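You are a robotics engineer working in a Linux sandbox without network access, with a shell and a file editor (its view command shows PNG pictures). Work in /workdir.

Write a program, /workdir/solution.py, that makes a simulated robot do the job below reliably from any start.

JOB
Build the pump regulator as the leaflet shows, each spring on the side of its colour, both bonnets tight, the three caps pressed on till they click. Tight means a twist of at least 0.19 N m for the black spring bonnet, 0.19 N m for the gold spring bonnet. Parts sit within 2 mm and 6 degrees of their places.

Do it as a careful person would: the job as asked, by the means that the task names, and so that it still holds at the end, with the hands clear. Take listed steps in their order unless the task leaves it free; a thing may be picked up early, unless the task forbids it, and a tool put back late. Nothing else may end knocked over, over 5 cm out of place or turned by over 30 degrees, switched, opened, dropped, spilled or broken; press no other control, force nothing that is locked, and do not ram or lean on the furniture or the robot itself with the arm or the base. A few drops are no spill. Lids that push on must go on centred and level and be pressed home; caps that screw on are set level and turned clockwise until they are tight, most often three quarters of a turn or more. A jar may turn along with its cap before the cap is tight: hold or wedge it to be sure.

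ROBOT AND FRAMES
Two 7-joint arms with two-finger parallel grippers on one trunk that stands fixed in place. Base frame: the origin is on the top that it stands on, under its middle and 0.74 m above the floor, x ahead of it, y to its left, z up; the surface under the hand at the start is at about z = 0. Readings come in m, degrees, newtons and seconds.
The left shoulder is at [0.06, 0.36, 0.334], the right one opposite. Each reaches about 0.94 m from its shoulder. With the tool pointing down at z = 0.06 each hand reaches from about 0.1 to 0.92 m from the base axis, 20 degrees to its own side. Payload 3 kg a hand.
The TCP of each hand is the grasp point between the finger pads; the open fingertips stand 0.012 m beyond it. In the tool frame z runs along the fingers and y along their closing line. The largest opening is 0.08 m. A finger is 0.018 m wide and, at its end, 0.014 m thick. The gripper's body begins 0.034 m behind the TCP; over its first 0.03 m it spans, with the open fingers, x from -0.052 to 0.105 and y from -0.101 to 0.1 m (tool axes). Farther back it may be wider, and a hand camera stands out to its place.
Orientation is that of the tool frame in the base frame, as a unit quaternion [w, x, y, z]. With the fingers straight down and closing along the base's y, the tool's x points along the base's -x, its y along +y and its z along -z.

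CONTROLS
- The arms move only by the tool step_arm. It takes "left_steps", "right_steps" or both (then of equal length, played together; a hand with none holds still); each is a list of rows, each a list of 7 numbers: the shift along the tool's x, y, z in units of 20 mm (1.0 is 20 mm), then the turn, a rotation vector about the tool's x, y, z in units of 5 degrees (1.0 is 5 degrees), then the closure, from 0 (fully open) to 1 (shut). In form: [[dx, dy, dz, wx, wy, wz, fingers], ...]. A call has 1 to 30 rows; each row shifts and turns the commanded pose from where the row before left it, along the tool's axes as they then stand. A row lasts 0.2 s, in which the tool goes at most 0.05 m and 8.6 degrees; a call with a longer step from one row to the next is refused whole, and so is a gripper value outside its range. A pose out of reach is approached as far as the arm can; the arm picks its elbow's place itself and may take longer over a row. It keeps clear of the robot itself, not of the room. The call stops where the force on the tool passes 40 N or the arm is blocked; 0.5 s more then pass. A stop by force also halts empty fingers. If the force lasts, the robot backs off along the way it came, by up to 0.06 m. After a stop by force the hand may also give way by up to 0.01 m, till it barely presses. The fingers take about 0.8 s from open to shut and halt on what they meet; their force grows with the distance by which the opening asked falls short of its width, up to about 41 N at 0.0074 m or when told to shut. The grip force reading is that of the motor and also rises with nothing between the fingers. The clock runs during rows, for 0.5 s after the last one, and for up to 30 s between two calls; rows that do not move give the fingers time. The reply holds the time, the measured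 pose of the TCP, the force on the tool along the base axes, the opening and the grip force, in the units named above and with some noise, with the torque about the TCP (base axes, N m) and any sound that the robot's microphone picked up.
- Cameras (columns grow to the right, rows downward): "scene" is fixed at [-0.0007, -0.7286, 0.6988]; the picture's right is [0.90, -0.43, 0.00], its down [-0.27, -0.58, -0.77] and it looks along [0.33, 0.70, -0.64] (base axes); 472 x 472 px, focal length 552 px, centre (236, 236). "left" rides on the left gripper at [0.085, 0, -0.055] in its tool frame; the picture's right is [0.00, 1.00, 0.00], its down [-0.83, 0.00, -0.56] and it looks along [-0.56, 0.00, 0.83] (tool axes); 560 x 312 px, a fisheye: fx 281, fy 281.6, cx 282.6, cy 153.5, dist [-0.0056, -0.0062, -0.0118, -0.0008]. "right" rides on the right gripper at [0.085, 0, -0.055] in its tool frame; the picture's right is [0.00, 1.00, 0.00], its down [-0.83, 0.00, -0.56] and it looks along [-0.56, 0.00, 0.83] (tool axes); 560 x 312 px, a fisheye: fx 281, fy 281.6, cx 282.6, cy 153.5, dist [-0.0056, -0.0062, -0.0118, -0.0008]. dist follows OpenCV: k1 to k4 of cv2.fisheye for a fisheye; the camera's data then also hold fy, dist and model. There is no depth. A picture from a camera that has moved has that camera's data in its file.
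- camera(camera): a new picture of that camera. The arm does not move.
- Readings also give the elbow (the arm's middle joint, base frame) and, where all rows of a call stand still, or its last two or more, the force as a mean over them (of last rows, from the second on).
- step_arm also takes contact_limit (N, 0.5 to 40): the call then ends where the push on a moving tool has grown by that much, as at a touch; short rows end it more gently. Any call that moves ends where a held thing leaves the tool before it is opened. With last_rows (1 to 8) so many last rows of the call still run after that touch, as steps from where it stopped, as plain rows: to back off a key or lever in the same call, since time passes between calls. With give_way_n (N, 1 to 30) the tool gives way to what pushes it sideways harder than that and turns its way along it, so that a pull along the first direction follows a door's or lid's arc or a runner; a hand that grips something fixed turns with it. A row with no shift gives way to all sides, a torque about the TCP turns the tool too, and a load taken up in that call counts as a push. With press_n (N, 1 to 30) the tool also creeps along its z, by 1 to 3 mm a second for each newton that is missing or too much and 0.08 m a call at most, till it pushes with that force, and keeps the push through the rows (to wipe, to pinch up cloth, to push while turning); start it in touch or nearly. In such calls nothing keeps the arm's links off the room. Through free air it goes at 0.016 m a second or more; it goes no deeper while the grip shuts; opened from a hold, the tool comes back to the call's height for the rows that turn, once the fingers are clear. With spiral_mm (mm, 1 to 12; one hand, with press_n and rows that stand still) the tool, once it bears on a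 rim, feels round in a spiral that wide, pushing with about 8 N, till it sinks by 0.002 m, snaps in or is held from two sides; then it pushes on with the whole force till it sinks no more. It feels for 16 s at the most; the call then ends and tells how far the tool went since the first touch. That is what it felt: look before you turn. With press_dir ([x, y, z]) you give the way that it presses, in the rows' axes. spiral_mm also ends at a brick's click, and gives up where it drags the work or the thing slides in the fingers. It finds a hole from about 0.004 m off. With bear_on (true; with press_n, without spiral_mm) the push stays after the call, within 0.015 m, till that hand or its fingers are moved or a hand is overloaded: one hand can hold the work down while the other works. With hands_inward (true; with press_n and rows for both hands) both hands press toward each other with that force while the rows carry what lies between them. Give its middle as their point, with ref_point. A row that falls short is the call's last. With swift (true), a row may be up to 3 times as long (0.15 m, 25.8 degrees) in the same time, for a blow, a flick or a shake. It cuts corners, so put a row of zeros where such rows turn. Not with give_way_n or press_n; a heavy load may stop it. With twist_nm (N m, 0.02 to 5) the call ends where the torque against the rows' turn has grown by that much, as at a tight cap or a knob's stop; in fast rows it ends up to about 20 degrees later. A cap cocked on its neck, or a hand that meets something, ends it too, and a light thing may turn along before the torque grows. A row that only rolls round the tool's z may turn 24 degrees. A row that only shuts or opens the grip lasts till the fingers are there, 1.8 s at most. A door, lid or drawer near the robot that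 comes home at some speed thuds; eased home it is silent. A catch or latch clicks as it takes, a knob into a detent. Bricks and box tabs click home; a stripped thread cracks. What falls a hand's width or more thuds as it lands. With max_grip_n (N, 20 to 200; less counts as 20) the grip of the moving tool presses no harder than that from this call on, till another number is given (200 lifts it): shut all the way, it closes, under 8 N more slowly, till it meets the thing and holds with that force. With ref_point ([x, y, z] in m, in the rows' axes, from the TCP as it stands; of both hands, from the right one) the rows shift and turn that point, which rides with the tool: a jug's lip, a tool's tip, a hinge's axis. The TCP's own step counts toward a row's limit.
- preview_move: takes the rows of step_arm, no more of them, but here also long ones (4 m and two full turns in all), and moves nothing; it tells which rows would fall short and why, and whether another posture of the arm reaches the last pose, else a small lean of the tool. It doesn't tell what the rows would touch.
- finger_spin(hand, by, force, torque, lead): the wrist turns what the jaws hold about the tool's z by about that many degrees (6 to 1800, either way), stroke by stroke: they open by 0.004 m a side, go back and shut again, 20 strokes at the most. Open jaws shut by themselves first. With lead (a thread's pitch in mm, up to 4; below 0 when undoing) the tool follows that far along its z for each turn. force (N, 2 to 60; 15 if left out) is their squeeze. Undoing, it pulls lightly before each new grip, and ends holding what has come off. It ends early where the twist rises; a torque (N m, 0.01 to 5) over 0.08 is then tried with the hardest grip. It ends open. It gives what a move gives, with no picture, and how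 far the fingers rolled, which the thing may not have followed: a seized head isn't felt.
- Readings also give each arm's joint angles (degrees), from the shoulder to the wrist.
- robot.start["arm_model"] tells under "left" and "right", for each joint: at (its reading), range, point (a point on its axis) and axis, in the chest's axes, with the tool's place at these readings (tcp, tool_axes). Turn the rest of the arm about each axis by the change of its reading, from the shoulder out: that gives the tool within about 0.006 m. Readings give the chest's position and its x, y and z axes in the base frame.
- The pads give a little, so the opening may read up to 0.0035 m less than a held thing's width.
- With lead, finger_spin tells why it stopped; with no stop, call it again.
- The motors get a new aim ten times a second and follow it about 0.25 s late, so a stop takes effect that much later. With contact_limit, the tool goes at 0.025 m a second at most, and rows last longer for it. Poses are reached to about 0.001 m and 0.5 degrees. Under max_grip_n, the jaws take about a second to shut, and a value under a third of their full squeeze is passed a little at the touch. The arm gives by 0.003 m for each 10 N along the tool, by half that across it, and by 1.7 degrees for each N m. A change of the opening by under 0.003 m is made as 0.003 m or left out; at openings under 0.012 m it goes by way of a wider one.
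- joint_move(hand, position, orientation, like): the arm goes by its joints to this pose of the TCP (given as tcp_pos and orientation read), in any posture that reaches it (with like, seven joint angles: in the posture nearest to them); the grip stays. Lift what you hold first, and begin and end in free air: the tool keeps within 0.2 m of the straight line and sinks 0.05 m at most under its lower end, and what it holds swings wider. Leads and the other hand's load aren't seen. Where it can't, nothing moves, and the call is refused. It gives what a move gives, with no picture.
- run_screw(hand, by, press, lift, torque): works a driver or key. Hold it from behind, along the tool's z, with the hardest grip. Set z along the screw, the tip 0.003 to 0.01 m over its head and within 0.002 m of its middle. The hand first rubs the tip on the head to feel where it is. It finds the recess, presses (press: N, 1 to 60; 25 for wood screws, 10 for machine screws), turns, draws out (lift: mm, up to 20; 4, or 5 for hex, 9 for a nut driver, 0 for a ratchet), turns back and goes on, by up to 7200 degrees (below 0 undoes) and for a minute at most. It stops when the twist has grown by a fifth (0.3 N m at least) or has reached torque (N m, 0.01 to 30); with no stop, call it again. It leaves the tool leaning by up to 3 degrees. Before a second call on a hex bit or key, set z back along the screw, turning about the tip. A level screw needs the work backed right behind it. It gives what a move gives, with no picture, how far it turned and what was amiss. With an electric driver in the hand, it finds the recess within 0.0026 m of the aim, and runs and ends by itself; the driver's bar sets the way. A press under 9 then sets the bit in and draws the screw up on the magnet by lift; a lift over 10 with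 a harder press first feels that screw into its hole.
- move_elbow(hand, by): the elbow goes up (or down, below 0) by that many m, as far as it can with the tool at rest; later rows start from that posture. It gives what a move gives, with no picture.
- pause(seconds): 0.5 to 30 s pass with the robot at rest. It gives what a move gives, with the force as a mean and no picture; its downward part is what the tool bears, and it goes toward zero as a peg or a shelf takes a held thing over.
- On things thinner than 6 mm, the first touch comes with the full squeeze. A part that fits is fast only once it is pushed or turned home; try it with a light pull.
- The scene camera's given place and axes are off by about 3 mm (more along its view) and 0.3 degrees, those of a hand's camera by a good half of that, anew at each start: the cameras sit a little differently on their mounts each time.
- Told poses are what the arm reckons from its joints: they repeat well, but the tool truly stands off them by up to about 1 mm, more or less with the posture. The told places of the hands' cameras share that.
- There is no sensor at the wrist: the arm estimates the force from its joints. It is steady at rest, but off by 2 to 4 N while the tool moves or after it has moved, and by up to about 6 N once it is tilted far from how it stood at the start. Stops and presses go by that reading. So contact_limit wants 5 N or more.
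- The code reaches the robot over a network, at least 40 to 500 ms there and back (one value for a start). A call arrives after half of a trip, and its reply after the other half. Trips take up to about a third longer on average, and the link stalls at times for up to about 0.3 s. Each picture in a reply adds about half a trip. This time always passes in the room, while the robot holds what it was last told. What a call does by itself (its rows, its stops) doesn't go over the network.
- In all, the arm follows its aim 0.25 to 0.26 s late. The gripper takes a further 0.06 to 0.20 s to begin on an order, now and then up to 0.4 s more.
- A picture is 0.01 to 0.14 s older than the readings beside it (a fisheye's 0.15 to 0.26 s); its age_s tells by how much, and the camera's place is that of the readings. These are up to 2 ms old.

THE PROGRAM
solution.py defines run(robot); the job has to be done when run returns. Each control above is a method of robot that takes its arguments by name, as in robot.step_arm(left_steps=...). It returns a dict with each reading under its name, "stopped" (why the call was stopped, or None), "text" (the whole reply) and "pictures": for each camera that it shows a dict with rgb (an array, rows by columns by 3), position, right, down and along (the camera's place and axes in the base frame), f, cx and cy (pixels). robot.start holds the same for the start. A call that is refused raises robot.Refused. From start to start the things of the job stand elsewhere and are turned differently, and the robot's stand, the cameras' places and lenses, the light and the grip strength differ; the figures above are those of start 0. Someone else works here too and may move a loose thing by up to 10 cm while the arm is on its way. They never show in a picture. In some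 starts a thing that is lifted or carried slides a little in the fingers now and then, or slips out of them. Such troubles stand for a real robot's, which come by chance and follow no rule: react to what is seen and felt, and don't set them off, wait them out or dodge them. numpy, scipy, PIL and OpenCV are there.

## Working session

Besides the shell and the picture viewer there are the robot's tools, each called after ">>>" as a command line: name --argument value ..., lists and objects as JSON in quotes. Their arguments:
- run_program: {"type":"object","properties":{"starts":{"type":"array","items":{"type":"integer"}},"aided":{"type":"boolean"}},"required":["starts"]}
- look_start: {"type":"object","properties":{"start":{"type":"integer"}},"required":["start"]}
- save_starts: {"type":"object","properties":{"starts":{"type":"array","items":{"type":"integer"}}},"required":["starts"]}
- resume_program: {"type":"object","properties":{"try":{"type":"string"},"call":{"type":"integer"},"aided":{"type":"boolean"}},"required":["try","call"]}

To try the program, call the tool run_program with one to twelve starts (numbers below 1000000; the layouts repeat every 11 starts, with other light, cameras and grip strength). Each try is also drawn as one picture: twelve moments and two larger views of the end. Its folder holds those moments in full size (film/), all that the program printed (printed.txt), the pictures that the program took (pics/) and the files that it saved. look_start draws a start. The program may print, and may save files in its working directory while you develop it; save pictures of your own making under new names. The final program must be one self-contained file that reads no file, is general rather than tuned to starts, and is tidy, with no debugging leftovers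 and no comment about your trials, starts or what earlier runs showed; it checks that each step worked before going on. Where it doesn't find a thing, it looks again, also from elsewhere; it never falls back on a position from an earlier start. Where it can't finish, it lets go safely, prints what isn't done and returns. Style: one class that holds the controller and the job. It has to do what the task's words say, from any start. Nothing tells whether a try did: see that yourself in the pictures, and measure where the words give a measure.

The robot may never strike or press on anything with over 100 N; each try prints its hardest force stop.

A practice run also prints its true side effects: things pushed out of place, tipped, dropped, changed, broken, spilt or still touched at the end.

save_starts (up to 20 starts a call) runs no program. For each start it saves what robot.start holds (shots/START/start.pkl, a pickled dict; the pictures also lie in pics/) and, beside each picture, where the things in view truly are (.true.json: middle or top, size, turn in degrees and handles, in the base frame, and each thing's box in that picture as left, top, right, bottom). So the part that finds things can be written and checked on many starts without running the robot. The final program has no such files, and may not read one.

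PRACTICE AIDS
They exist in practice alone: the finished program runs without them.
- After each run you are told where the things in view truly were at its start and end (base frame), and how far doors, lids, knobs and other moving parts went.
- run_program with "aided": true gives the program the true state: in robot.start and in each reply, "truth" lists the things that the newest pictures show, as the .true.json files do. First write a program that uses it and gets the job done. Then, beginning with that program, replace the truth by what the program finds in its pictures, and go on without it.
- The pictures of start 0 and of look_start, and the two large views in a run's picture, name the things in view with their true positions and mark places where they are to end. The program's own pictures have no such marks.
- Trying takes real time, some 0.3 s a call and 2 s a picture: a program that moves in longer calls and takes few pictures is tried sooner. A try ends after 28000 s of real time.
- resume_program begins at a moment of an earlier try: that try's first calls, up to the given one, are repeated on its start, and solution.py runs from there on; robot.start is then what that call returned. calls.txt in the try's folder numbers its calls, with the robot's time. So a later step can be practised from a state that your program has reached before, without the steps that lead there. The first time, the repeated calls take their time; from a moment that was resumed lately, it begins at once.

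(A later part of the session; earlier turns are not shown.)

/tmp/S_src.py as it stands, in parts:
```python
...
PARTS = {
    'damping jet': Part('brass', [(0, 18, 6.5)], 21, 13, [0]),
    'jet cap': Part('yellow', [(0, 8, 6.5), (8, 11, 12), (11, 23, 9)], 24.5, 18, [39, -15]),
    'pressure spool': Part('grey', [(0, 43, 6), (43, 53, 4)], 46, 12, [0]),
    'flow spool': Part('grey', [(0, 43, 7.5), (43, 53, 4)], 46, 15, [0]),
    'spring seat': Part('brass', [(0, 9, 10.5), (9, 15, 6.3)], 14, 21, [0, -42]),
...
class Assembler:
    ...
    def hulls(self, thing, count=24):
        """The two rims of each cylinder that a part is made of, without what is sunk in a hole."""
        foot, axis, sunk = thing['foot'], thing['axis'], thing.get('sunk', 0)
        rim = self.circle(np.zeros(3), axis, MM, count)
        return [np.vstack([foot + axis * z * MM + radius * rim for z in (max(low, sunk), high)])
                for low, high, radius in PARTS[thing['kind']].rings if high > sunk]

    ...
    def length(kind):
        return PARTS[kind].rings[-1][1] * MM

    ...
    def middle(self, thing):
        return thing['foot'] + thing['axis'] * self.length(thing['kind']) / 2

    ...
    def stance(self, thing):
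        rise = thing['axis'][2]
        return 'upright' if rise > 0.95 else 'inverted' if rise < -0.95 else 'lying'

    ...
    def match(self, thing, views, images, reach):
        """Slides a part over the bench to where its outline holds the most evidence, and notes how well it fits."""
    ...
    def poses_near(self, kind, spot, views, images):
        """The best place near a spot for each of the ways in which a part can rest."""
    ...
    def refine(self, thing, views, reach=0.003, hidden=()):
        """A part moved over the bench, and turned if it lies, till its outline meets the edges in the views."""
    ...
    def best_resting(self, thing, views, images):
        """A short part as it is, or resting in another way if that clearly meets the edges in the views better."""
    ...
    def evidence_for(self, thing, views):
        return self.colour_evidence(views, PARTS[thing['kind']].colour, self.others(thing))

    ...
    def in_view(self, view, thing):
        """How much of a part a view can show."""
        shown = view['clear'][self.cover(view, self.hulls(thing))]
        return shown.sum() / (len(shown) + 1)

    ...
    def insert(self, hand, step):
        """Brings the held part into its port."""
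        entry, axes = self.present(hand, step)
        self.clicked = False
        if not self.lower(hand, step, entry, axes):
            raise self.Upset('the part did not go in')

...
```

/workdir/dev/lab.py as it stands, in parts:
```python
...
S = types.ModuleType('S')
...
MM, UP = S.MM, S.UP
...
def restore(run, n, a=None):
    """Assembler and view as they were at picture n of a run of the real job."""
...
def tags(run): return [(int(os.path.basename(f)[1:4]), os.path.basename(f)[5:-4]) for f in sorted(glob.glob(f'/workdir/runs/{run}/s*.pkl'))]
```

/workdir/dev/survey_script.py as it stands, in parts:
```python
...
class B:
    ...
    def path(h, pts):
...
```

```bash
cd /workdir && sed -n 300,600p src/40_job.py; cat src/99_dev.py
```

```text
        _, point, axes, opening = found
        self.reach(hand, point, axes, 0.035)
        self.close_in(hand, point, axes, 0.01, 0.005, 6)
        for _ in range(3):
            before = self.pose(hand)[0][2]
            self.close_in(hand, point, axes, -0.006, 0.0015, 5)
            if not point[2] + 0.003 < self.pose(hand)[0][2] < before - 0.002:
                break
        state(self, hand, 'set down %.1f' % ((self.pose(hand)[0] - point)[2] * 1000))
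        self.let_go(hand, opening, self.released(*self.pose(hand)), 0.06)

    def let_go(self, hand, opening, thing, rise):
        self.held = None
        self.things.append(thing)
        self.set_jaws(hand, opening)
        self.lift(hand, self.work_free(hand) + rise * UP)

    def work_free(self, hand):
        """Begins to raise the opened hand, and rocks it where a pad clings to the part; returns where it stood."""
        at, tool = self.pose(hand)
        for rock in (0, 8, -8, 12, -12, 16, -16, 20, -20):
            if 'force' not in str(self.move(hand, at + 0.008 * UP, tool, 0.004, contact_limit=10)):
                break
            state(self, hand, 'CLINGS')
            for turn in (Rotation.from_euler('y', rock, degrees=True).as_matrix(), np.eye(3)):
                self.play(hand, self.rows(hand, [(at, tool @ turn)], 0.004, 2.0), contact_limit=15)
        return at

    def grasp_for(self, step):
        """The part for a step that is easiest to take, and the grasp; or else a neighbour that is in the way."""
        def ways(thing):
            handover = 9 * (self.stance(thing) == 'upright')
            hands = {hand: cost + handover * (hand not in able) for hand, cost in self.either_hand().items()}
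            return self.grasp_options(thing), self.relief(thing), hands

        def ease(thing):
            return next(self.rank(*ways(thing)), (np.inf,))[0]

        def apart(thing):
            return np.linalg.norm(self.middle(thing) - self.middle(things[0]))

        things, able = self.search(step), self.hands_for(step)
        neighbours = [thing for thing in sorted(self.loose(), key=apart)[1:4] if apart(thing) < 0.13]
        for thing in (sorted(things, key=ease) if len(things) > 1 else things) + neighbours:
            grasp = self.choose(*ways(thing))
            if grasp:
                return thing, grasp
        self.misjudged.append(things[0])
        self.doubt(things[0])
        raise self.Upset('the part is out of reach')

    def fetch(self, step):
        """Gets a step's part into a hand that can fit it, top up and along the fingers; returns that hand."""
        thing, grasp = self.grasp_for(step)
        self.pick(thing, grasp)
        hand, lean = grasp[0], 90 - self.slope(-self.held['axis'][2])
        straight = lean < (3 if step.fitting == 'screwed' else 11.5)
        stands_out = self.held['foot'][2] > (PARTS[step.kind].grip - 3) * MM
        if not (thing['kind'] == step.kind and straight and stands_out and hand in self.hands_for(step)):
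            raise self.Upset('the part has to be set down first')
        return hand

    # ---------------------------------------------------------------- fitting the parts

    def shows(self, thing, views, hidden=()):
        """Tells whether views show a part's colour and outline where it is meant to stand."""
        colour, pieces = PARTS[thing['kind']].colour, self.hulls(thing, 48)
        if not pieces:
            mouth = [self.circle(thing['foot'] * [1, 1, 0] + 0.068 * UP, UP, 0.0065)]
            log('   jet', [self.share(view, colour, mouth) for view in views])
            return max(self.share(view, colour, mouth) for view in views) > 0.15
        if 'spool' in thing['kind']:
            return self.bore_light(thing['foot'] * [1, 1, 0] + 0.078 * UP, views) > 0.55
        _, _, found = self.fit(views, [(pieces, colour)], thing['foot'],
                               self.shifts(0.002, UP) + self.shifts(0.001, (1, 0, 0), (0, 1, 0)), hidden)
        log('   shows', thing['kind'], round(found, 2), [round(self.share(view, colour, pieces, hidden), 2) for view in views])
        return found > 0.36 and max(self.share(view, colour, pieces, hidden) for view in views) > 0.45

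    def bore_light(self, mouth, views):
        """How bright a bore's mouth is beside its boss: dark when it is empty, bright with a spool in it."""
        rings, ratios = np.stack([self.circle(mouth, UP, radius * MM) for radius in (4.5, 10.3)]), []
        for view in views:
            pixels = self.project(view, rings)
            if self.sample(view['clear'].astype(np.uint8), pixels).mean() > 0.7:
                bore, boss = np.median(self.sample(view['rgb'], pixels).max(2), 1)
                ratios.append(bore / (boss + 1))
        log('   bore', np.round(ratios, 2))
        return np.median(ratios or [0.0])

    def share(self, view, colour, pieces, hidden=()):
        """How much of what a view shows of some pieces has a colour."""
        shown = view['shares'][colour][self.cover(view, pieces) & view['clear'] & ~self.cover(view, hidden, 2)]
        return shown.sum() / 255 / (len(shown) + 1)

    def present(self, hand, step):
        """Holds the part upright over its port; returns the tool's pose at which the foot meets the rim."""
        tilt, rim = TILTS[self.slopes_held().argmax()], self.port(step.side) + step.rim * MM * UP
        options = [(abs(yaw) / 5, rim + 0.003 * UP - self.frame(yaw, tilt) @ self.held['foot'], (yaw, tilt, 0),
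                    self.opening(hand) + 0.012) for yaw in range(-180, 180, 20)]
        found = self.choose(options, self.relief(), {hand: 0}, 0.02)
        if not found:
            self.unfit.append((hand, step))
            raise self.Upset('this hand cannot bring the part to its port')
        _, point, axes, _ = found
        self.reach(hand, point, axes, 0.025)
        view = self.look(hand)
        if not self.sits_fast(hand, view):
            raise self.Upset('the part has slid in the fingers')
        stack = [thing for thing in self.things if 'step' in thing and thing['step'].side == step.side]
        if stack and stack[-1]['step'].fitting == 'laid':
            if not self.shows(stack[-1], [view], self.hulls(self.carried(*self.pose(hand)))):
                self.doubt(stack[-1])
                raise self.Upset('the part below has been knocked off')
        return rim - axes @ self.held['foot'], axes

    def lower(self, hand, step, entry, axes):
        """Lowers the held part past its rim, feeling for the opening; tells whether it has gone in."""
        firm = step.fitting in ('sunk', 'snapped') or step.kind == 'spring seat'
        inside = entry[2] - (step.rim - step.inside) * MM
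        for x, y in WIDE_AIMS if firm else FINE_AIMS:
            place = entry + axes @ [x, y, 0] * MM * [1, 1, 0]
            self.move(hand, place + 0.004 * UP, axes, 0.005)
            self.settle(hand, place + 0.004 * UP, axes)
            self.move(hand, place - (step.rim - step.low) * MM * UP, axes, 0.002, contact_limit=5)
            state(self, hand, 'peck %s sunk %.1f of %.1f' % ((x, y), (entry[2] - self.pose(hand)[0][2]) * 1000, step.rim - step.inside))
            if firm and self.pose(hand)[0][2] > inside:
                push = 4 if 'spool' in step.kind else 6
                self.play(hand, self.still(hand, 2), press_n=push, spiral_mm=3, press_dir=(-axes[2]).tolist())
                state(self, hand, 'spiral sunk %.1f' % ((entry[2] - self.pose(hand)[0][2]) * 1000))
                log('   ', [l for l in self.now['text'].split('\n') if not l.startswith(('left', 'right', 'chest', 't:', 'truth'))][:4])
            if self.pose(hand)[0][2] < inside and (step.fitting != 'snapped' or self.press_home(hand, step)):
                return True
            self.move(hand, self.pose(hand)[0] * [1, 1, 0] + (entry[2] + 0.004) * UP, axes, 0.005)
        return False

    def press(self, hand, pushes):
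        """Presses straight down, harder and harder, till a click is heard."""
        for push in pushes:
            if not self.clicked:
                self.play(hand, self.still(hand, 8), press_n=push, press_dir=(-self.pose(hand)[1][2]).tolist())
                state(self, hand, 'press %d' % push)
        return self.clicked

    def press_home(self, hand, step):
        """Presses a cap till it clicks; if it sits on its seat but the pads slide on it, with the shut fingertips."""
        cap, (at, tool) = self.started(step), self.pose(hand)
        seated = np.linalg.norm(self.carried(at, tool)['foot'] - cap['foot']) < 0.003
        log('   seated', np.round((self.carried(at, tool)['foot'] - cap['foot']) * 1000, 1))
        if self.press(hand, GRIP_PUSHES) or not seated:
            return self.clicked
        top, axes = cap['foot'] + (self.length(step.kind) + self.tip_reach(0)) * UP, self.frame(self.angles(tool)[0])
        self.let_go(hand, self.opening(hand) + 0.014, cap, 0.035)
        self.set_jaws(hand, 0.0)
        self.move(hand, top + 0.008 * UP, axes, 0.005)
        self.move(hand, top - 0.005 * UP, axes, 0.002, contact_limit=5)
        state(self, hand, 'on top %.1f' % ((self.pose(hand)[0] - top)[2] * 1000))
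        self.press(hand, TIP_PUSHES)
        self.lift(hand, top + 0.01 * UP)
        if not self.clicked:
            raise self.Upset('the cap has not clicked')
        self.things = self.others(cap)
        return True

    def stands_twist(self, hand):
        """Tells whether the bonnet between the fingers stands against being turned on."""
        self.set_jaws(hand, 0.0)
        stop = self.play(hand, [[0, 0, 0, 0, 0, 0.2, 1.0]] * 15, twist_nm=TWIST)
        state(self, hand, 'twist')
        return 'torque' in str(stop)

    def screw_down(self, hand, step):
        """Runs the bonnet between the fingers down; tells whether it got tight."""
        self.held = None
        for _ in range(5):
            self.note(self.robot.finger_spin(hand=hand, by=720, force=30, torque=TWIST, lead=PITCH))
            self.turned += self.now['fingers rolled']
            state(self, hand, 'spin %s' % self.now.get('fingers rolled'))
            stop, astray = self.now['stopped'], np.linalg.norm((self.pose(hand)[0] - self.port(step.side))[:2])
            if astray > 0.005 or stop and 'twist' not in stop:
                return False
            if stop and self.turned > LEAST_TURN and self.stands_twist(hand):
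                return True
        if self.turned < 90:
            self.turned = 0.0
        return False

    def grip_again(self, step):
        """Brings a hand back round a bonnet that has been started on its thread; returns that hand."""
        thing, part = self.search(step)[0], PARTS[step.kind]
        point = self.port(step.side) + (step.rest + 3 + part.grip) * MM * UP
        options = [(abs(yaw) / 5, point, (yaw, 0, 0), (part.width + 16) * MM) for yaw in range(-180, 180, 20)]
        self.retire(self.active)
        found = self.choose(options, self.relief(thing), dict.fromkeys(self.hands_for(step), 0), 0.045)
        if not found:
            raise self.Failed(f'the {step.kind} is out of reach')
        hand, _, axes, opening = found
        self.closure[hand] = 1 - opening / 0.08
        self.reach(hand, point, axes, 0.045)
        for height in (0.035, 0.0):
            if self.close_in(hand, point, axes, height, 0.005, 8):
                self.lift(hand, point + 0.045 * UP)
                raise self.Upset('the fingers do not get round the bonnet')
            self.settle(hand, point + height * UP, axes)
        self.things = self.others(thing)
        return hand

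    def insert(self, hand, step):
        """Brings the held part into its port."""
        entry, axes = self.present(hand, step)
        self.clicked = False
        if not self.lower(hand, step, entry, axes):
            raise self.Upset('the part did not go in')

    def finish(self, hand, step):
        """Tightens a part if it is a bonnet, lets go of it and checks that it is in place."""
        thing, opening = self.fitted(step), (PARTS[step.kind].width + 13) * MM
        if step.fitting == 'screwed' and not self.screw_down(hand, step):
            self.let_go(hand, opening, self.started(step), 0.035)
            raise self.Upset('the bonnet is not tight yet')
        self.turned = 0.0
        self.let_go(hand, opening, thing, 0.035)
        if step.fitting not in STANDOFF:
            if not self.hulls(thing):
                yaw = self.angles(self.pose(hand)[1])[0]
                self.move(hand, self.port(step.side) + 0.125 * UP + 0.06 * self.heading(yaw), self.frame(yaw))
            if not self.shows(thing, [self.look(hand)]):
                self.doubt(thing)
                raise self.Upset('the part is not in its place')

    def work(self):
        """Takes the steps in their order, and begins a step again when it is upset."""
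        tries, reason = dict.fromkeys(STEPS, 0), None
        while self.steps_left():
            step = self.steps_left()[0]
            log('=====', step.kind, step.side, self.now['t']) if not tries[step] else None
            tries[step] += 1
            if tries[step] > 24:
                raise self.Failed(f'the {step.kind} could not be fitted: {reason}')
            try:
                if self.held:
                    self.set_down(self.active)
                if self.turned:
                    hand = self.grip_again(step)
                else:
                    hand = self.fetch(step)
                    self.insert(hand, step)
                self.finish(hand, step)
            except self.Upset as upset:
                reason = str(upset)
                log('UPSET', upset) if 'set down first' not in reason else None

    def inspect(self):
        """Looks at the finished regulator, and names the caps and bonnets that do not show in their places."""
        views = self.views_from(self.active, [(*self.port(0)[:2], 0.2, 0)])
        for step in STEPS:
            if views and step.fitting in STANDOFF and not self.shows(self.fitted(step), views):
                print(f'The {step.kind} was fitted, but does not show in its place.')

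    def run(self):
        """Does the job; where it cannot, it says what is left and lets go safely."""
        try:
            self.clear_arms()
            self.survey()
            self.work()
            self.inspect()
        except (self.Failed, self.robot.Refused) as reason:
            print(f'Not done ({reason}): ' + ', '.join(step.kind for step in self.steps_left()))
        self.withdraw()
        log('END', self.now['t'])

    def withdraw(self):
        """Sets down what is still held and takes the hand clear."""
        for _ in range(3):
            try:
                if self.held:
                    self.set_down(self.active)
                if self.active:
                    self.retire(self.active, PARKED)
                return
            except (self.Failed, self.Upset, self.robot.Refused) as reason:
                print(f'The hand is not clear yet: {reason}')


def run(robot):
    Assembler(robot).run()


np.set_printoptions(precision=4, suppress=True, linewidth=200)
OWN = {}
LOG = open('log.txt', 'w')
COUNT = [0]
def log(*a):
    print(*a, file=LOG, flush=True)

def keep(self, hand, reply):
    import pickle, sys
    COUNT[0] += 1
    f = sys._getframe(2)
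    tag = f.f_code.co_name
    state = {k: getattr(self, k, None) for k in ('things', 'carriers', 'body', 'leaflet', 'held', 'stack')}
    state['things'] = [dict(t, step=tuple(t['step'])) if 'step' in t else t for t in state['things']]
    state['cameras'] = {h: {k: v for k, v in c.items() if k != 'lens'} for h, c in self.cameras.items()}
    pickle.dump(dict(pic=reply['pictures'][hand], truth=reply.get('truth'), now={k: v for k, v in self.now.items() if k not in ('pictures', 'truth', 'text')}, hand=hand, tag=tag, state=state), open('s%03d_%s.pkl' % (COUNT[0], tag), 'wb'))
    log('  [pic %d %s t=%s]' % (COUNT[0], tag, self.now['t']))
    self.truth = reply.get('truth')
    for t in self.truth or []: TRUTH.setdefault(t['name'], []).append((COUNT[0], t))

TRUTH = {}
def tell(self, *things):
    for thing in things:
        c = TRUTH.get(thing['kind'], [])[-6:]
        m = self.middle(thing)
        if c:
            n, t = min(c, key=lambda e: np.linalg.norm(m - e[1]['centre']) + 1e-3 * (COUNT[0] - e[0]))
            log('         truth', thing['kind'], self.stance(thing), m, 'err', np.round((m - t['centre']) * 1000, 1), 'tilt', t['tilt'], 'age', COUNT[0] - n)
        else:
            log('         known', thing['kind'], self.stance(thing), m)

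def state(self, hand, tag):
    log('  ', tag, self.pose(hand)[0], 'F', self.force(hand), 'T', self.now[hand + '_torque'], 'w', self.opening(hand), self.now[hand + '_grasp_force'], self.now['stopped'], 't', self.now['t'])
```

```bash
cd /workdir && cat src/20_see.py; cat dev/lab.py; cat /tmp/ed.py; cat build.sh final.py
```

```text
    # ---------------------------------------------------------------- pictures

    def look(self, hand):
        self.note(self.robot.pause(seconds=0.5))
        reply = self.robot.camera(camera=hand)
        keep(self, hand, reply)
        return self.view(hand, reply['pictures'][hand])

    @staticmethod
    def lens_map(picture):
        """For each pixel of a view, where it lies in the fisheye picture."""
        lens = np.array([[picture['f'], 0, picture['cx']], [0, picture['fy'], picture['cy']], [0, 0, 1]])
        ideal = np.array([[VIEW_FOCUS, 0, VIEW_SIZE[0] / 2], [0, VIEW_FOCUS, VIEW_SIZE[1] / 2], [0, 0, 1]])
        return cv2.fisheye.initUndistortRectifyMap(lens, np.array(picture['dist'], float), np.eye(3), ideal,
                                                   tuple(VIEW_SIZE.tolist()), cv2.CV_32FC1)

    def view(self, hand, picture):
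        """A picture made ready for use: straightened, balanced and sorted by colour."""
        camera = self.cameras[hand]
        if 'lens' not in camera:
            camera['lens'] = self.lens_map(picture)
        rgb = cv2.remap(np.asarray(picture['rgb'], np.uint8), *camera['lens'], cv2.INTER_CUBIC)
        framed = cv2.remap(np.ones(picture['rgb'].shape[:2], np.uint8), *camera['lens'], cv2.INTER_NEAREST)
        at, tool = self.pose(hand)
        axes = Rotation.from_matrix(np.array([picture[key] for key in ('right', 'down', 'along')]).T).as_matrix()
        view = dict(hand=hand, at=at, tool=tool, place=(picture['position'] - at) @ tool, axes=tool.T @ axes)
        fingers = [at + piece @ tool.T for piece in self.finger_pieces(self.opening(hand))]
        view['clear'] = (cv2.erode(framed, np.ones((7, 7), np.uint8)) > 0) & ~self.cover(view, fingers, 3)
        view['robot'] = self.cover(view, self.own_pieces() + self.link_pieces(hand), 5)
        if 'bench' not in camera:
            area = self.cover(view, [self.block(ORIGIN, (100, 440), (-500, 550), (0,))]) & view['clear']
            camera['bench'] = np.median(rgb[area] / (rgb[area].mean(1, keepdims=True) + 1), 0).astype(np.float32)
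        shares = self.colour_shares(rgb / camera['bench'])
        return dict(view, rgb=rgb, shares={name: (255 * share).astype(np.uint8) for name, share in shares.items()})

    @classmethod
    def colour_shares(cls, rgb):
        """For each colour and for the bare bench, how much of each pixel shows it."""
        red, green, blue = cv2.split(cv2.GaussianBlur(rgb, (0, 0), 0.8))
        tint = 3 * np.dstack([red - green, green - blue]) / (red + green + blue + 12)[..., None]
        nearest = (tint @ cls.unit(np.array([COLOURS[name] for name in FAINTEST], np.float32)).T).argmax(2)
        strength = cv2.magnitude(tint[..., 0], tint[..., 1])
        share = np.clip(strength / np.array(list(FAINTEST.values()), np.float32)[nearest] - 0.5, 0, 1)
        shares = {name: share * (nearest == k) for k, name in enumerate(FAINTEST)}
        shares['blue'] = shares['grey'] * np.clip((strength - 0.41) / 0.18, 0, 1)
        shares['grey'] = shares['grey'] - shares['blue']
        return {**shares, 'bench': 1 - share}

    @staticmethod
    def finger_pieces(opening):
        half = opening / MM / 2
        sections = [[(9, half, half + 14, 12), (10, half - 1, half + 16, -10)],
                    [(10, half + 2, half + 16, -8), (11, half + 10, half + 34, -34)]]
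        return [np.array([(x, sign * y, z) for width, inner, outer, z in section for x in (-width, width)
                          for y in (inner, outer)]) * MM for section in sections for sign in (1, -1)]

    def link_pieces(self, looking):
        """Convex pieces round the links of both arms and round the other hand."""
        ball = np.vstack([self.circle(UP * np.sin(rise), UP, np.cos(rise), 8) for rise in (-1.1, -0.4, 0.4, 1.1)])
        pieces = []
        for hand in SIDE:
            tcp, _, points, _ = self.forward(hand, np.radians([self.now[hand + '_joint angles']]))
            links = [(points[0, 1], points[0, 3], 0.085)]
            if hand != looking:
                links += [(points[0, 3], points[0, 5], 0.08), (points[0, 5], tcp[0], 0.12)]
            pieces += [np.vstack([start + radius * ball, end + radius * ball]) for start, end, radius in links]
        return pieces

    def seen_from(self, view, points):
        """Points in the frame of a view's camera, its mounting error taken out."""
        camera = self.cameras[view['hand']]
        local = ((points - view['at']) @ view['tool'] - camera['offset']) @ camera['turn']
        return (local - view['place']) @ view['axes']

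    @staticmethod
    def flatten(local):
        return VIEW_FOCUS * local[..., :2] / np.maximum(local[..., 2:], 0.005) + VIEW_SIZE / 2

    def project(self, view, points):
        return self.flatten(self.seen_from(view, points))

    def outline(self, view, piece):
        """The convex outline of a piece in a view, cut off just before the camera."""
        local = self.seen_from(view, piece)
        front, back = local[local[:, 2] > 0.01], local[local[:, 2] <= 0.01]
        if len(back):
            share = (front[:, None, 2:] - 0.01) / (front[:, None, 2:] - back[:, 2:])
            front = np.vstack([front, (front[:, None] + share * (back - front[:, None])).reshape(-1, 3)])
        return cv2.convexHull(self.flatten(front).astype(np.float32))[:, 0] if len(front) > 2 else None

    def cover(self, view, pieces, margin=0):
        """The pixels that some pieces cover."""
        mask = np.zeros(VIEW_SIZE[::-1], np.uint8)
        for outline in (self.outline(view, piece) for piece in pieces):
            if outline is not None:
                cv2.fillPoly(mask, [np.round(outline).astype(np.int32)], 1)
        return cv2.dilate(mask, cv2.getStructuringElement(cv2.MORPH_ELLIPSE, (2 * margin + 1,) * 2)) > 0

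    @staticmethod
    def sample(image, pixels):
        pixels = pixels.astype(np.float32)
        return cv2.remap(image, pixels[..., 0], pixels[..., 1], cv2.INTER_LINEAR).astype(np.float32)

    # ---------------------------------------------------------------- fitting edges

    def rim_points(self, view, pieces, spacing=3.0):
        """Points along the joint outline of convex pieces, and its outward normals in the view."""
        outlines, points, normals = [self.outline(view, piece) for piece in pieces], [], []
        for piece, own in zip(pieces, outlines):
            if self.seen_from(view, piece)[:, 2].min() < 0.015:
                continue
            flat = self.project(view, piece).astype(np.float32)
            order = cv2.convexHull(flat, returnPoints=False)[:, 0]
            order = np.append(order, order[0])
            sides = np.diff(flat[order], axis=0)
            along = np.append(0, np.cumsum(np.linalg.norm(sides, axis=1)))
            stations = np.arange(spacing / 2, along[-1], max(spacing, along[-1] / 120))
            side = np.searchsorted(along, stations) - 1
            spots = np.stack([np.interp(stations, along, values) for values in piece[order].T], 1)
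            outward = self.unit(sides[side, ::-1] * [1, -1])
            beyond = self.project(view, spots) + 1.5 * outward
            bare = [all(other is own or other is None or cv2.pointPolygonTest(other, tuple(pixel), False) < 0
                        for other in outlines) for pixel in beyond]
            points.append(spots[bare])
            normals.append(outward[bare])
        return np.vstack([np.zeros((0, 3))] + points), np.vstack([np.zeros((0, 2))] + normals)

    def edge_response(self, view, pixels, normals, colour, offsets):
        """How much each offset along the normals looks like the edge of a thing of that colour."""
        line = pixels[:, None] + offsets[:, None] * normals[:, None]
        along = np.array([-1.5, 0, 1.5])[:, None, None, None] * (normals[:, ::-1] * [1, -1])[:, None]
        inner, outer = (sum(self.sample(view['rgb'], line + shift + step * normals[:, None]) for shift in along)
                        / self.cameras[view['hand']]['bench'] for step in (-1, 1))
        change = (inner - outer) / (inner.mean((1, 2), keepdims=True) + 40)
        bright = change.mean(2)
        if colour in ('light', 'dark'):
            response = np.maximum(bright if colour == 'light' else -bright, 0)
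        else:
            tint = -np.diff(change, axis=2)
            toward = tint @ self.unit(np.array(COLOURS[colour]))
            inside = self.sample(view['shares'][colour], line - 2 * normals[:, None]) / 255
            outside = self.sample(view['shares']['bench'], line + 3 * normals[:, None]).max(1, keepdims=True) / 255
            response = 2 * np.maximum(toward, 0) + (0.7 - 0.55 * outside) * np.abs(bright) * (colour == 'grey')
            response *= 0.2 + 0.8 * inside
        return response / (response.max(1, keepdims=True) + 0.06)

    def align(self, views, shapes, moves, hidden=()):
        """Fits shapes (pieces, colour) to the edges in views.

        moves(view) lists the widest motion that is tried in each direction, as a shift and a turn about the origin.
        Returns how much of each motion it took, and how much of the outline was found."""
        offsets, slopes, responses = np.arange(-24, 24.1, 0.25), [], []
        for view in views:
            usable = (view['clear'] & ~self.cover(view, hidden, 2)).astype(np.float32)
            motion = np.array(moves(view))
            for pieces, colour in shapes:
                points, normals = self.rim_points(view, pieces)
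                pixels = self.project(view, points)
                seen = self.sample(usable, pixels[None])[0] > 0.5 if len(points) else []
                if np.any(seen):
                    points, normals, pixels = points[seen], normals[seen], pixels[seen]
                    nudged = points + 0.01 * (motion[:, None, :3] + np.cross(motion[:, None, 3:], points))
                    slope = 100 * ((self.project(view, nudged) - pixels) * normals).sum(2)
                    slopes.append(np.vstack([slope, np.full(len(points), 0.8)]))
                    near = np.abs(offsets) < np.linalg.norm(slope, axis=0).max() + 3
                    responses.append(np.zeros((len(points), len(offsets)), np.float32))
                    responses[-1][:, near] = self.edge_response(view, pixels, normals, colour, offsets[near])
        if sum(len(response) for response in responses) < 12:
            return np.zeros(len(motion)), 0.0
        amounts, found = self.best_fit(np.hstack(slopes), np.vstack(responses), offsets)
        return amounts[:-1], found

    @staticmethod
    def best_fit(slopes, responses, offsets):
        """The amounts of motion that carry most outline points onto edges: a wide search, then least squares."""
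        def score(tries, blur):
            index = np.clip(np.round((tries @ slopes - offsets[0]) * 4).astype(int), 0, len(offsets) - 1)
            return cv2.GaussianBlur(responses, (0, 1), blur)[np.arange(len(responses)), index].mean(-1)

        dice, best = np.random.default_rng(0), np.zeros(len(slopes))
        for width, blur in ((1.0, 5.0), (0.5, 3.0), (0.25, 2.0), (0.12, 1.0)):
            tries = np.clip(best + width * dice.uniform(-1, 1, (800, len(best))), -1, 1)
            tries[0] = best
            best = tries[np.argmax(score(tries, blur) - 0.01 * (tries ** 2).sum(1))]
        for window in np.linspace(1.5, 0.9, 14):
            pull = responses ** 3 * np.exp(-0.5 * ((offsets - (best @ slopes)[:, None]) / window) ** 2)
            trust = pull.sum(1) + 1e-9
            weighted = slopes * trust / trust.max()
            best = np.linalg.solve(weighted @ slopes.T + 0.15 * np.eye(len(best)), weighted @ (pull @ offsets / trust))
        return best, float(score(best, 0.5))

    @staticmethod
    def shifts(size, *directions):
        return [np.append(size * np.asarray(direction), (0, 0, 0)) for direction in directions]

    @staticmethod
    def turns(degrees, pivot, *axes):
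        return [np.radians(degrees) * np.append(np.cross(pivot, axis), axis) for axis in axes]

    def fit(self, views, shapes, pivot, moves, hidden=()):
        """Aligns shapes that move as one; returns the pivot's shift, the turn and how much outline was found."""
        amounts, found = self.align(views, shapes, lambda view: moves, hidden)
        shift, spin = np.split(amounts @ moves, 2)
        return shift + np.cross(spin, pivot), Rotation.from_rotvec(spin).as_matrix(), found
import sys, os, glob, pickle, types, time, numpy as np, cv2
sys.path.insert(0, '/workdir/dev')
from data import *
from scipy.spatial.transform import Rotation
cwd = os.getcwd(); os.chdir('/tmp')
S = types.ModuleType('S')
_src = ''.join(open(f).read() for f in sorted(glob.glob('/workdir/src/[0-9]*.py')))
open('/tmp/S_src.py', 'w').write(_src)
exec(compile(_src, '/tmp/S_src.py', 'exec'), S.__dict__)
os.chdir(cwd)
MM, UP = S.MM, S.UP
class Fake:
    def __init__(s, n=0): s.start = pickle.load(open(f'/workdir/shots/{n % 11}/start.pkl', 'rb'))
def fresh(n=0): return S.Assembler(Fake(n))
def tool_of(pic):
    C = np.array([pic['right'], pic['down'], pic['along']]).T
    a = np.radians(34.1); M = np.array([[0, 1, 0], [-np.cos(a), 0, -np.sin(a)], [-np.sin(a), 0, np.cos(a)]]).T
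    R = Rotation.from_matrix(C @ M.T).as_matrix()
    return np.array(pic['position']) - R @ [0.085, 0, -0.055], R
def mkview(a, hand, pic, now=None):
    if now is None:
        at, R = tool_of(pic); q = Rotation.from_matrix(R).as_quat()
        now = dict(a.now); now[hand + '_tcp_pos'] = at; now[hand + '_orientation'] = [q[3], *q[:3]]; now[hand + '_grip_width'] = 0.08
        other = 'left' if hand == 'right' else 'right'
        now[hand + '_joint angles'] = np.degrees(a.inverse(hand, at[None], R[None])[0][0])
        now[other + '_joint angles'] = np.degrees(a.inverse(other, np.array([[0.25, S.SIDE[other] * 0.76, 0.38]]), a.frame(np.array([0.0])))[0][0])
    a.now = now
    return a.view(hand, pic)
def sview(a, run, n):
    p = seq(run, n); v = mkview(a, p['hand'], p['pic'], p['now']); v['truth'] = p['truth']; v['tag'] = p['tag']; v['now'] = p['now']
    return v
PAL = dict(grey=(200, 200, 200), brass=(40, 120, 200), yellow=(0, 255, 255), red=(0, 0, 255), green=(0, 200, 0), blue=(255, 80, 0))
def bgr(a, v): return v['rgb'][..., ::-1].copy()
def classes(v):
    im = sum(v['shares'][c][..., None] * np.array(p, np.float32) / 255 for c, p in PAL.items())
    im[~v['clear']] = im[~v['clear']] * 0.4 + (60, 0, 60); im[v['robot']] = im[v['robot']] * 0.5 + (0, 40, 0)
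    return im.clip(0, 255).astype(np.uint8)
def draw(a, v, im, pieces, col=(255, 0, 255), sc=1, off=(0, 0)):
    pts, _ = a.rim_points(v, pieces)
    for p in (a.project(v, pts) - off + 0.5) * sc - 0.5:
        if abs(p).max() < 1e4: cv2.circle(im, tuple(np.round(p * 4).astype(int).tolist()), 3, col, -1, cv2.LINE_AA, 2)
def crop(a, v, centre, half, sc, shapes=(), text=''):
    c = np.round(a.project(v, centre)).astype(int); im = cv2.copyMakeBorder(bgr(a, v), 400, 400, 400, 400, cv2.BORDER_CONSTANT)
    c = np.clip(c, -200, [1000, 600]); o = c - half
    im = cv2.resize(im[400 + o[1]:400 + o[1] + 2 * half, 400 + o[0]:400 + o[0] + 2 * half], None, fx=sc, fy=sc, interpolation=cv2.INTER_CUBIC)
    for pieces, col in shapes: draw(a, v, im, pieces, col, sc, o)
    im = cv2.rotate(im, cv2.ROTATE_180); cv2.putText(im, text, (2, 12), 0, 0.42, (255, 255, 255), 1)
    return im
def sheet(ims, cols, path='/tmp/a.png'):
    H = max(i.shape[0] for i in ims); W = max(i.shape[1] for i in ims)
    out = np.zeros(((len(ims) + cols - 1) // cols * H, cols * W, 3), np.uint8)
    for k, im in enumerate(ims): out[k // cols * H:k // cols * H + im.shape[0], k % cols * W:k % cols * W + im.shape[1]] = im
    cv2.imwrite(path, out)

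def run18(s):
    a = fresh(s); vs = []; T = {}
    for n in range(1, 29):
        try: v = sview(a, f'018_start{s}', n)
        except Exception: break
        v['n'] = (n - 1) % 14; vs.append(v)
        for t in v['truth']: T[t['name'], tuple(np.round(t['centre'], 2))] = t
    y = [t for t in T.values() if t['name'] == 'right spool carrier'][0]['centre'][1] - 0.24
    return a, vs, list(T.values()), np.array([0.32, round(y, 2), 0])

def restore(run, n, a=None):
    """Assembler and view as they were at picture n of a run of the real job."""
    p = seq(run, n); s = int(run.split('start')[1])
    if a is None: a = fresh(s)
    st = p['state']
    for h in st['cameras']:
        a.cameras[h] = {**({'lens': a.cameras[h]['lens']} if 'lens' in a.cameras[h] else {}), **st['cameras'][h]}
    for k in ('things', 'carriers', 'body', 'leaflet', 'held'): setattr(a, k, st[k])
    a.active = p['hand']
    v = mkview(a, p['hand'], p['pic'], p['now']); v['truth'] = p['truth']; v['tag'] = p['tag']; v['n'] = n
    return a, v
def tags(run): return [(int(os.path.basename(f)[1:4]), os.path.basename(f)[5:-4]) for f in sorted(glob.glob(f'/workdir/runs/{run}/s*.pkl'))]
def sub(path, old, new, count=1):
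    p = '/workdir/src/' + path
    s = open(p).read()
    assert s.count(old) >= 1, (path, old[:80], 'not found')
    assert count != 1 or s.count(old) == 1, (path, old[:80], s.count(old))
    open(p, 'w').write(s.replace(old, new))
def between(path, start, end, new):
    p = '/workdir/src/' + path
    s = open(p).read()
    assert s.count(start) == 1, (start, s.count(start))
    i = s.index(start); j = s.index(end, i + 1) if end else len(s)
    open(p, 'w').write(s[:i] + new + s[j:])
#!/bin/bash
# dev build: numbered sources plus optional experiment file
cd /workdir; cat $(ls src/[0-9]*.py) "$@" > solution.py; python3 -m py_compile solution.py
"""Builds the final solution.py: the sources without the development log lines."""
import glob, re, sys
text = ''.join(open(f).read() for f in sorted(glob.glob('/workdir/src/[0-8]*.py')))
lines = [l for l in text.split('\n') if not re.match(r'\s*(log|tell|state|keep)\(', l)]
open(sys.argv[1] if len(sys.argv) > 1 else '/workdir/solution.py', 'w').write('\n'.join(lines))
```

```bash
cd /workdir && ls runs | tail -40; nproc; cat dev/data.py | head -40; cat dev/sum.py; python3 - <<'E'
import sys; sys.path.insert(0,'dev')
from lab import *
print(tags('050_start125'))
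E
```

```text
044_start93
044_start94
044_start95
044_start96
044_start97
044_start98
044_start99
045_start100
045_start103
045_start97
045_start98
046_start104
046_start105
046_start106
046_start107
046_start108
046_start109
046_start110
046_start111
046_start112
046_start113
046_start114
046_start115
047_start108
048_start108
049_start102
049_start96
049_start97
049_start99
050_start116
050_start117
050_start118
050_start119
050_start120
050_start121
050_start122
050_start123
050_start124
050_start125
050_start126
2
import glob, json, pickle, numpy as np, cv2, os
def load(path):
    p = json.load(open(path[:-4]+'.json'))
    p['rgb'] = cv2.imread(path)[..., ::-1].copy()
    return p
def surveys():
    out = {}
    for d in sorted(glob.glob('/workdir/runs/009_start*')):
        s = int(d.split('start')[1])
        pics = [(f.split('_')[-1][:-4], load(f)) for f in sorted(glob.glob(d+'/pics/*.png')) if '/000_' not in f]
        out[s] = (pics, json.load(open(d+'/truth.json')))
    for d in sorted(glob.glob('/workdir/runs/012_start*')) + ['/workdir/runs/014_start10']:
        s = int(d.split('start')[1]); ps = [pickle.load(open(f, 'rb')) for f in sorted(glob.glob(d+'/s00[1-8]_survey.pkl'))]
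        T = {}
        for p in ps:
            for t in p['truth']: T[t['name'], tuple(np.round(t['centre'], 2))] = t
        out[s] = ([(p['hand'], p['pic']) for p in ps], list(T.values()))
    return out
def seq(run, n):
    return pickle.load(open(glob.glob(f'/workdir/runs/{run}/s{n:03d}_*.pkl')[0], 'rb'))
"""One compact report per run: only what was out of the ordinary, and the extremes of the checks."""
import sys,re,glob,collections
for run in sys.argv[1:]:
  for d in sorted(glob.glob('/workdir/runs/'+run+'*')):
    L=open(d+'/log.txt').read().replace('np.float64','').replace('np.float32','').split('\n')
    step='survey'; ev=collections.OrderedDict(); lo={}; pecks=collections.Counter(); press={}; spin=collections.Counter(); end=''; cal=[]
    def low(k,v): lo[k]=min(lo.get(k,9),v)
    def add(x): ev.setdefault(step,[]).append(x)
    for l in L:
        w=l.split()
        if not w: continue
        if w[0]=='=====': step=' '.join(w[1:-1])
        elif w[0]=='UPSET': add(' '.join(w[1:]).replace('the part ',''))
        elif w[0] in('LOST','TOUCH','CLINGS'): add(w[0])
        elif w[0]=='look' : add('LR')
        elif w[0]=='set': add('set'+w[2])
        elif w[0]=='leaflet' and step!='survey': add('SURVEY')
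        elif w[0]=='calibrated': cal.append(round(float(w[-1]),2))
        elif w[0]=='peck': pecks[step]+=1
        elif w[0]=='press': press[step]=w[1]
        elif w[0]=='spin': spin[step]+=float(w[1])
        elif w[0]=='twist' and 'torque grew' not in l: add('NOT TIGHT')
        elif w[0]=='travel' and (' None ' not in l or float(re.search(r'miss (\S+)',l).group(1))>0.008): add('TRAVEL '+l[l.index('miss'):][:70])
        elif w[0]=='swing' and ' None ' not in l: add('SWING')
        elif w[0] in('sits','shows'):
            m=re.match(r'\s*\w+ ([a-z ]+) ([0-9.]+)',l); low(w[0]+' '+m.group(1).split()[-1],float(m.group(2)))
            if w[0]=='sits':
                z=float(re.search(r'\[([^\]]*)\]',l).group(1).split()[2])
                if z<-1.5: add('slid %.1f'%z)
        elif w[0]=='confirm': low('confirm',float(re.search(r'edges (\S+)',l).group(1)))
        elif w[0]=='sidestep': add('SIDESTEP')
        elif w[0]=='END': end=w[1]
        if 'passed its limit' in l and not l.strip().startswith('['): add('FORCE '+w[0]+' '+re.search(r'limit at (\d+)',l).group(1) if re.search(r'limit at (\d+)',l) else '')
    print('##',d.split('/')[-1],'L%d'%(int(d.split('start')[1])%11),'end',end,'cal',cal,'press',list(press.values()),'spin',[int(v) for v in spin.values()],'pecks',{k:v for k,v in pecks.items() if v>1})
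    print('   low',{k:v for k,v in lo.items() if v<0.5})
    for k,v in ev.items():
        if not (len(v)==1 and v[0].startswith('set')): print('   ',k,':',', '.join(v)[:420])
    pr=open(d+'/printed.txt').read().strip()
    if pr: print('    PRINTED:',pr[-400:])
[(1, 'views_from'), (2, 'views_from'), (3, 'views_from'), (4, 'views_from'), (5, 'views_from'), (6, 'views_from'), (7, 'views_from'), (8, 'views_from'), (9, 'views_from'), (10, 'views_from'), (11, 'views_from'), (12, 'views_from'), (13, 'views_from'), (14, 'views_from'), (15, 'views_from'), (16, 'views_from'), (17, 'views_from'), (18, 'views_from'), (19, 'views_from'), (20, 'views_from'), (21, 'views_from'), (22, 'views_from'), (23, 'views_from'), (24, 'views_from'), (25, 'views_from'), (26, 'views_from'), (27, 'views_from'), (28, 'views_from'), (29, 'views_from'), (30, 'views_from'), (31, 'views_from'), (32, 'views_from'), (33, 'views_from'), (34, 'views_from'), (35, 'views_from'), (36, 'views_from'), (37, 'views_from'), (38, 'views_from'), (39, 'views_from'), (40, 'views_from'), (41, 'view_from_above'), (42, 'view_from_above'), (43, 'pick'), (44, 'present'), (45, 'view_from_above'), (46, 'pick'), (47, 'present'), (48, 'view_from_above'), (49, 'pick'), (50, 'present'), (51, 'view_from_above'), (52, 'pick'), (53, 'view_from_above'), (54, 'pick'), (55, 'present'), (56, 'view_from_above'), (57, 'pick'), (58, 'present'), (59, 'finish'), (60, 'view_from_above'), (61, 'view_from_above'), (62, 'pick'), (63, 'present'), (64, 'view_from_above'), (65, 'pick'), (66, 'present'), (67, 'views_from'), (68, 'views_from'), (69, 'views_from'), (70, 'views_from'), (71, 'views_from'), (72, 'views_from'), (73, 'views_from'), (74, 'views_from'), (75, 'views_from'), (76, 'views_from'), (77, 'views_from'), (78, 'views_from'), (79, 'views_from'),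 (80, 'views_from'), (81, 'views_from'), (82, 'views_from'), (83, 'view_from_above'), (84, 'pick'), (85, 'look_round'), (86, 'look_round'), (87, 'look_round'), (88, 'view_from_above'), (89, 'pick'), (90, 'present'), (91, 'finish'), (92, 'view_from_above'), (93, 'pick'), (94, 'present'), (95, 'finish'), (96, 'view_from_above'), (97, 'pick'), (98, 'view_from_above'), (99, 'pick'), (100, 'present'), (101, 'finish'), (102, 'view_from_above'), (103, 'pick'), (104, 'present'), (105, 'finish'), (106, 'view_from_above'), (107, 'pick'), (108, 'present'), (109, 'finish'), (110, 'view_from_above'), (111, 'pick'), (112, 'present'), (113, 'finish'), (114, 'view_from_above'), (115, 'pick'), (116, 'view_from_above'), (117, 'pick'), (118, 'present'), (119, 'finish'), (120, 'view_from_above'), (121, 'pick'), (122, 'look_round'), (123, 'look_round'), (124, 'look_round'), (125, 'views_from'), (126, 'views_from'), (127, 'views_from'), (128, 'views_from'), (129, 'views_from'), (130, 'views_from'), (131, 'views_from'), (132, 'views_from'), (133, 'views_from'), (134, 'views_from'), (135, 'views_from'), (136, 'views_from'), (137, 'views_from'), (138, 'views_from'), (139, 'views_from'), (140, 'views_from'), (141, 'views_from'), (142, 'views_from'), (143, 'views_from'), (144, 'views_from'), (145, 'views_from'), (146, 'views_from'), (147, 'views_from'), (148, 'views_from'), (149, 'views_from'), (150, 'views_from'), (151, 'views_from'), (152, 'views_from'), (153, 'views_from'), (154, 'views_from'), (155, 'views_from'), (156, 'views_from'), (157, 'views_from'), (158, 'views_from'), (159, 'views_from'), (160, 'views_from'), (161, 'views_from'), (162, 'views_from'), (163, 'views_from'), (164, 'views_from'), (165, 'views_from'), (166, 'views_from')]
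```

```bash
cd /workdir && cat > dev/kinds.py <<'E'
import sys; sys.path.insert(0,'/workdir/dev')
from lab import *
import multiprocessing as mp
def one(run):
    out=[]; a=None; T=tags(run); views=[]
    for n,tag in T:
        if tag not in('view_from_above','pick'): continue
        a,v=restore(run,n,a)
        views=[v] if tag=='view_from_above' else views+[v]
        loose=a.loose()
        if not loose: continue
        if tag=='view_from_above':
            ref=v['at']+0.04*v['tool'][:,0]*[1,1,0]*(-v['tool'][2,2]>0.97)
        else: ref=v['at']
        thing=min(loose,key=lambda t:np.linalg.norm((a.middle(t)-ref)[:2]))
        if thing.get('sunk') or a.length(thing['kind'])>0.04: continue
        if max(a.in_view(w,thing) for w in views)<0.4: continue
        images=a.evidence_for(thing,views)
        seen=a.match(thing,views,images,0.006)
        seen=a.refine(a.refine(seen if seen['seen']>0.5 else thing,views),views,0.001)
        seen=a.best_resting(seen,views,images) if hasattr(a,'best_resting') else seen
        spot=a.middle(seen)*[1,1,0]+np.vstack(a.hulls(seen))[:,2].min()*UP
        col=S.PARTS[thing['kind']].colour
        kinds=[k for k in S.PARTS if S.PARTS[k].colour==col and a.length(k)<0.04 and k!=thing['kind']]
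        if not kinds: continue
        riv=[a.refine(a.refine(r,views),views,0.001) for k in kinds for r in a.poses_near(k,spot,views,images)]
        b=max(riv,key=lambda r:r['edges'])
        tr=min(v['truth'] or [dict(name='?',centre=[0,0,0])],key=lambda t:np.linalg.norm(np.array(t['centre'])-a.middle(thing)))
        out.append((run,n,tag,thing['kind'],a.stance(seen),tr['name'],round(seen['edges'],2),round(float(seen.get('score',0))),round(float(seen.get('fit',0)),2),b['kind'],a.stance(b),round(b['edges'],2),round(float(b['score'])),round(float(b['fit']),2)))
    return out
if __name__=='__main__':
    runs=[os.path.basename(d) for p in sys.argv[1:] for d in sorted(glob.glob('/workdir/runs/'+p+'*'))]
    with mp.Pool(2) as P: R=sum(P.map(one,runs,1),[])
    pickle.dump(R,open('/tmp/kinds.pkl','wb'))
    R.sort(key=lambda r:r[6]-r[11])
    print(len(R))
    for r in R[:30]: print(*r,sep=' | ')
E
time OMP_NUM_THREADS=1 python3 dev/kinds.py 050 044
```

```text
447
050_start125 | 43 | pick | damping jet | upright | spring seat | 0.38 | 2368 | 0.98 | spring seat | upright | 0.78 | 3544 | 0.95
050_start125 | 46 | pick | damping jet | upright | spring seat | 0.39 | 2350 | 0.98 | spring seat | upright | 0.79 | 3521 | 0.95
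050_start125 | 49 | pick | damping jet | upright | spring seat | 0.4 | 2352 | 0.98 | spring seat | upright | 0.8 | 3555 | 0.95
050_start125 | 57 | pick | damping jet | upright | spring seat | 0.39 | 2353 | 0.98 | spring seat | upright | 0.76 | 3525 | 0.95
050_start125 | 52 | pick | damping jet | upright | spring seat | 0.41 | 2359 | 0.98 | spring seat | upright | 0.77 | 3513 | 0.94
050_start125 | 54 | pick | damping jet | upright | spring seat | 0.41 | 2344 | 0.98 | spring seat | upright | 0.76 | 3517 | 0.95
050_start125 | 42 | view_from_above | damping jet | upright | spring seat | 0.5 | 1062 | 0.98 | spring seat | upright | 0.84 | 1797 | 0.97
050_start125 | 51 | view_from_above | damping jet | upright | spring seat | 0.52 | 1067 | 0.98 | spring seat | inverted | 0.83 | 1758 | 0.92
050_start125 | 56 | view_from_above | damping jet | upright | spring seat | 0.52 | 1052 | 0.98 | spring seat | inverted | 0.83 | 1727 | 0.9
050_start125 | 53 | view_from_above | damping jet | upright | spring seat | 0.55 | 1034 | 0.98 | spring seat | upright | 0.83 | 1756 | 0.97
050_start125 | 45 | view_from_above | damping jet | upright | spring seat | 0.56 | 1043 | 0.98 | spring seat | inverted | 0.83 | 1685 | 0.9
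050_start125 | 41 | view_from_above | damping jet | upright | spring seat | 0.58 | 798 | 0.89 | spring seat | upright | 0.83 | 1620 | 0.94
050_start125 | 48 | view_from_above | damping jet | upright | spring seat | 0.6 | 1030 | 0.98 | spring seat | inverted | 0.83 | 1744 | 0.92
044_start96 | 50 | view_from_above | red regulator spring | upright | green tamper cap | 0.03 | -2899 | -0.99 | red tamper cap | lying | 0.04 | -1779 | -0.99
050_start126 | 100 | view_from_above | green tamper cap | upright | green tamper cap | 0.92 | 1913 | 0.99 | green regulator spring | upright | 0.92 | 1558 | 0.99
044_start93 | 84 | view_from_above | green tamper cap | upright | green tamper cap | 0.92 | 1947 | 0.99 | green regulator spring | upright | 0.91 | 1576 | 0.99
050_start126 | 101 | pick | green tamper cap | upright | green tamper cap | 0.91 | 4838 | 1.0 | green regulator spring | upright | 0.88 | 4039 | 1.0
044_start93 | 85 | pick | green tamper cap | upright | green tamper cap | 0.92 | 4838 | 1.0 | green regulator spring | upright | 0.88 | 4015 | 1.0
044_start99 | 84 | view_from_above | green tamper cap | upright | green tamper cap | 0.73 | 2574 | 0.96 | green regulator spring | upright | 0.63 | 2282 | 0.88
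050_start121 | 84 | view_from_above | green tamper cap | upright | green tamper cap | 0.74 | 2463 | 0.96 | green regulator spring | upright | 0.63 | 2221 | 0.91
044_start101 | 54 | view_from_above | red regulator spring | upright | red regulator spring | 0.92 | 2850 | 0.99 | red tamper cap | upright | 0.81 | 2110 | 0.99
050_start117 | 59 | view_from_above | red regulator spring | upright | red regulator spring | 0.92 | 3040 | 0.99 | red tamper cap | upright | 0.79 | 2232 | 0.99
050_start122 | 98 | view_from_above | red regulator spring | upright | red regulator spring | 0.93 | 2797 | 0.99 | red tamper cap | upright | 0.8 | 2081 | 0.99
050_start118 | 44 | view_from_above | spring seat | upright | spring seat | 0.83 | 1186 | 0.97 | damping jet | upright | 0.69 | 692 | 0.97
044_start95 | 56 | view_from_above | red regulator spring | upright | red regulator spring | 0.92 | 2885 | 0.99 | red tamper cap | upright | 0.78 | 2124 | 0.99
044_start98 | 43 | pick | spring seat | upright | spring seat | 0.4 | -278 | -0.06 | damping jet | upright | 0.26 | -420 | -0.15
044_start98 | 51 | view_from_above | spring seat | upright | spring seat | 0.83 | 902 | 0.97 | damping jet | upright | 0.68 | 528 | 0.96
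050_start126 | 45 | pick | spring seat | upright | spring seat | 0.38 | -673 | -0.16 | damping jet | lying | 0.23 | -289 | -0.1
050_start116 | 88 | view_from_above | green tamper cap | upright | green tamper cap | 0.78 | 1628 | 0.98 | green regulator spring | upright | 0.63 | 1454 | 0.92
050_start119 | 26 | pick | damping jet | upright | damping jet | 0.39 | 4310 | 0.87 | spring seat | upright | 0.24 | 50 | 0.12
real	1m25.171s
user	2m31.776s
sys	0m5.056s
```

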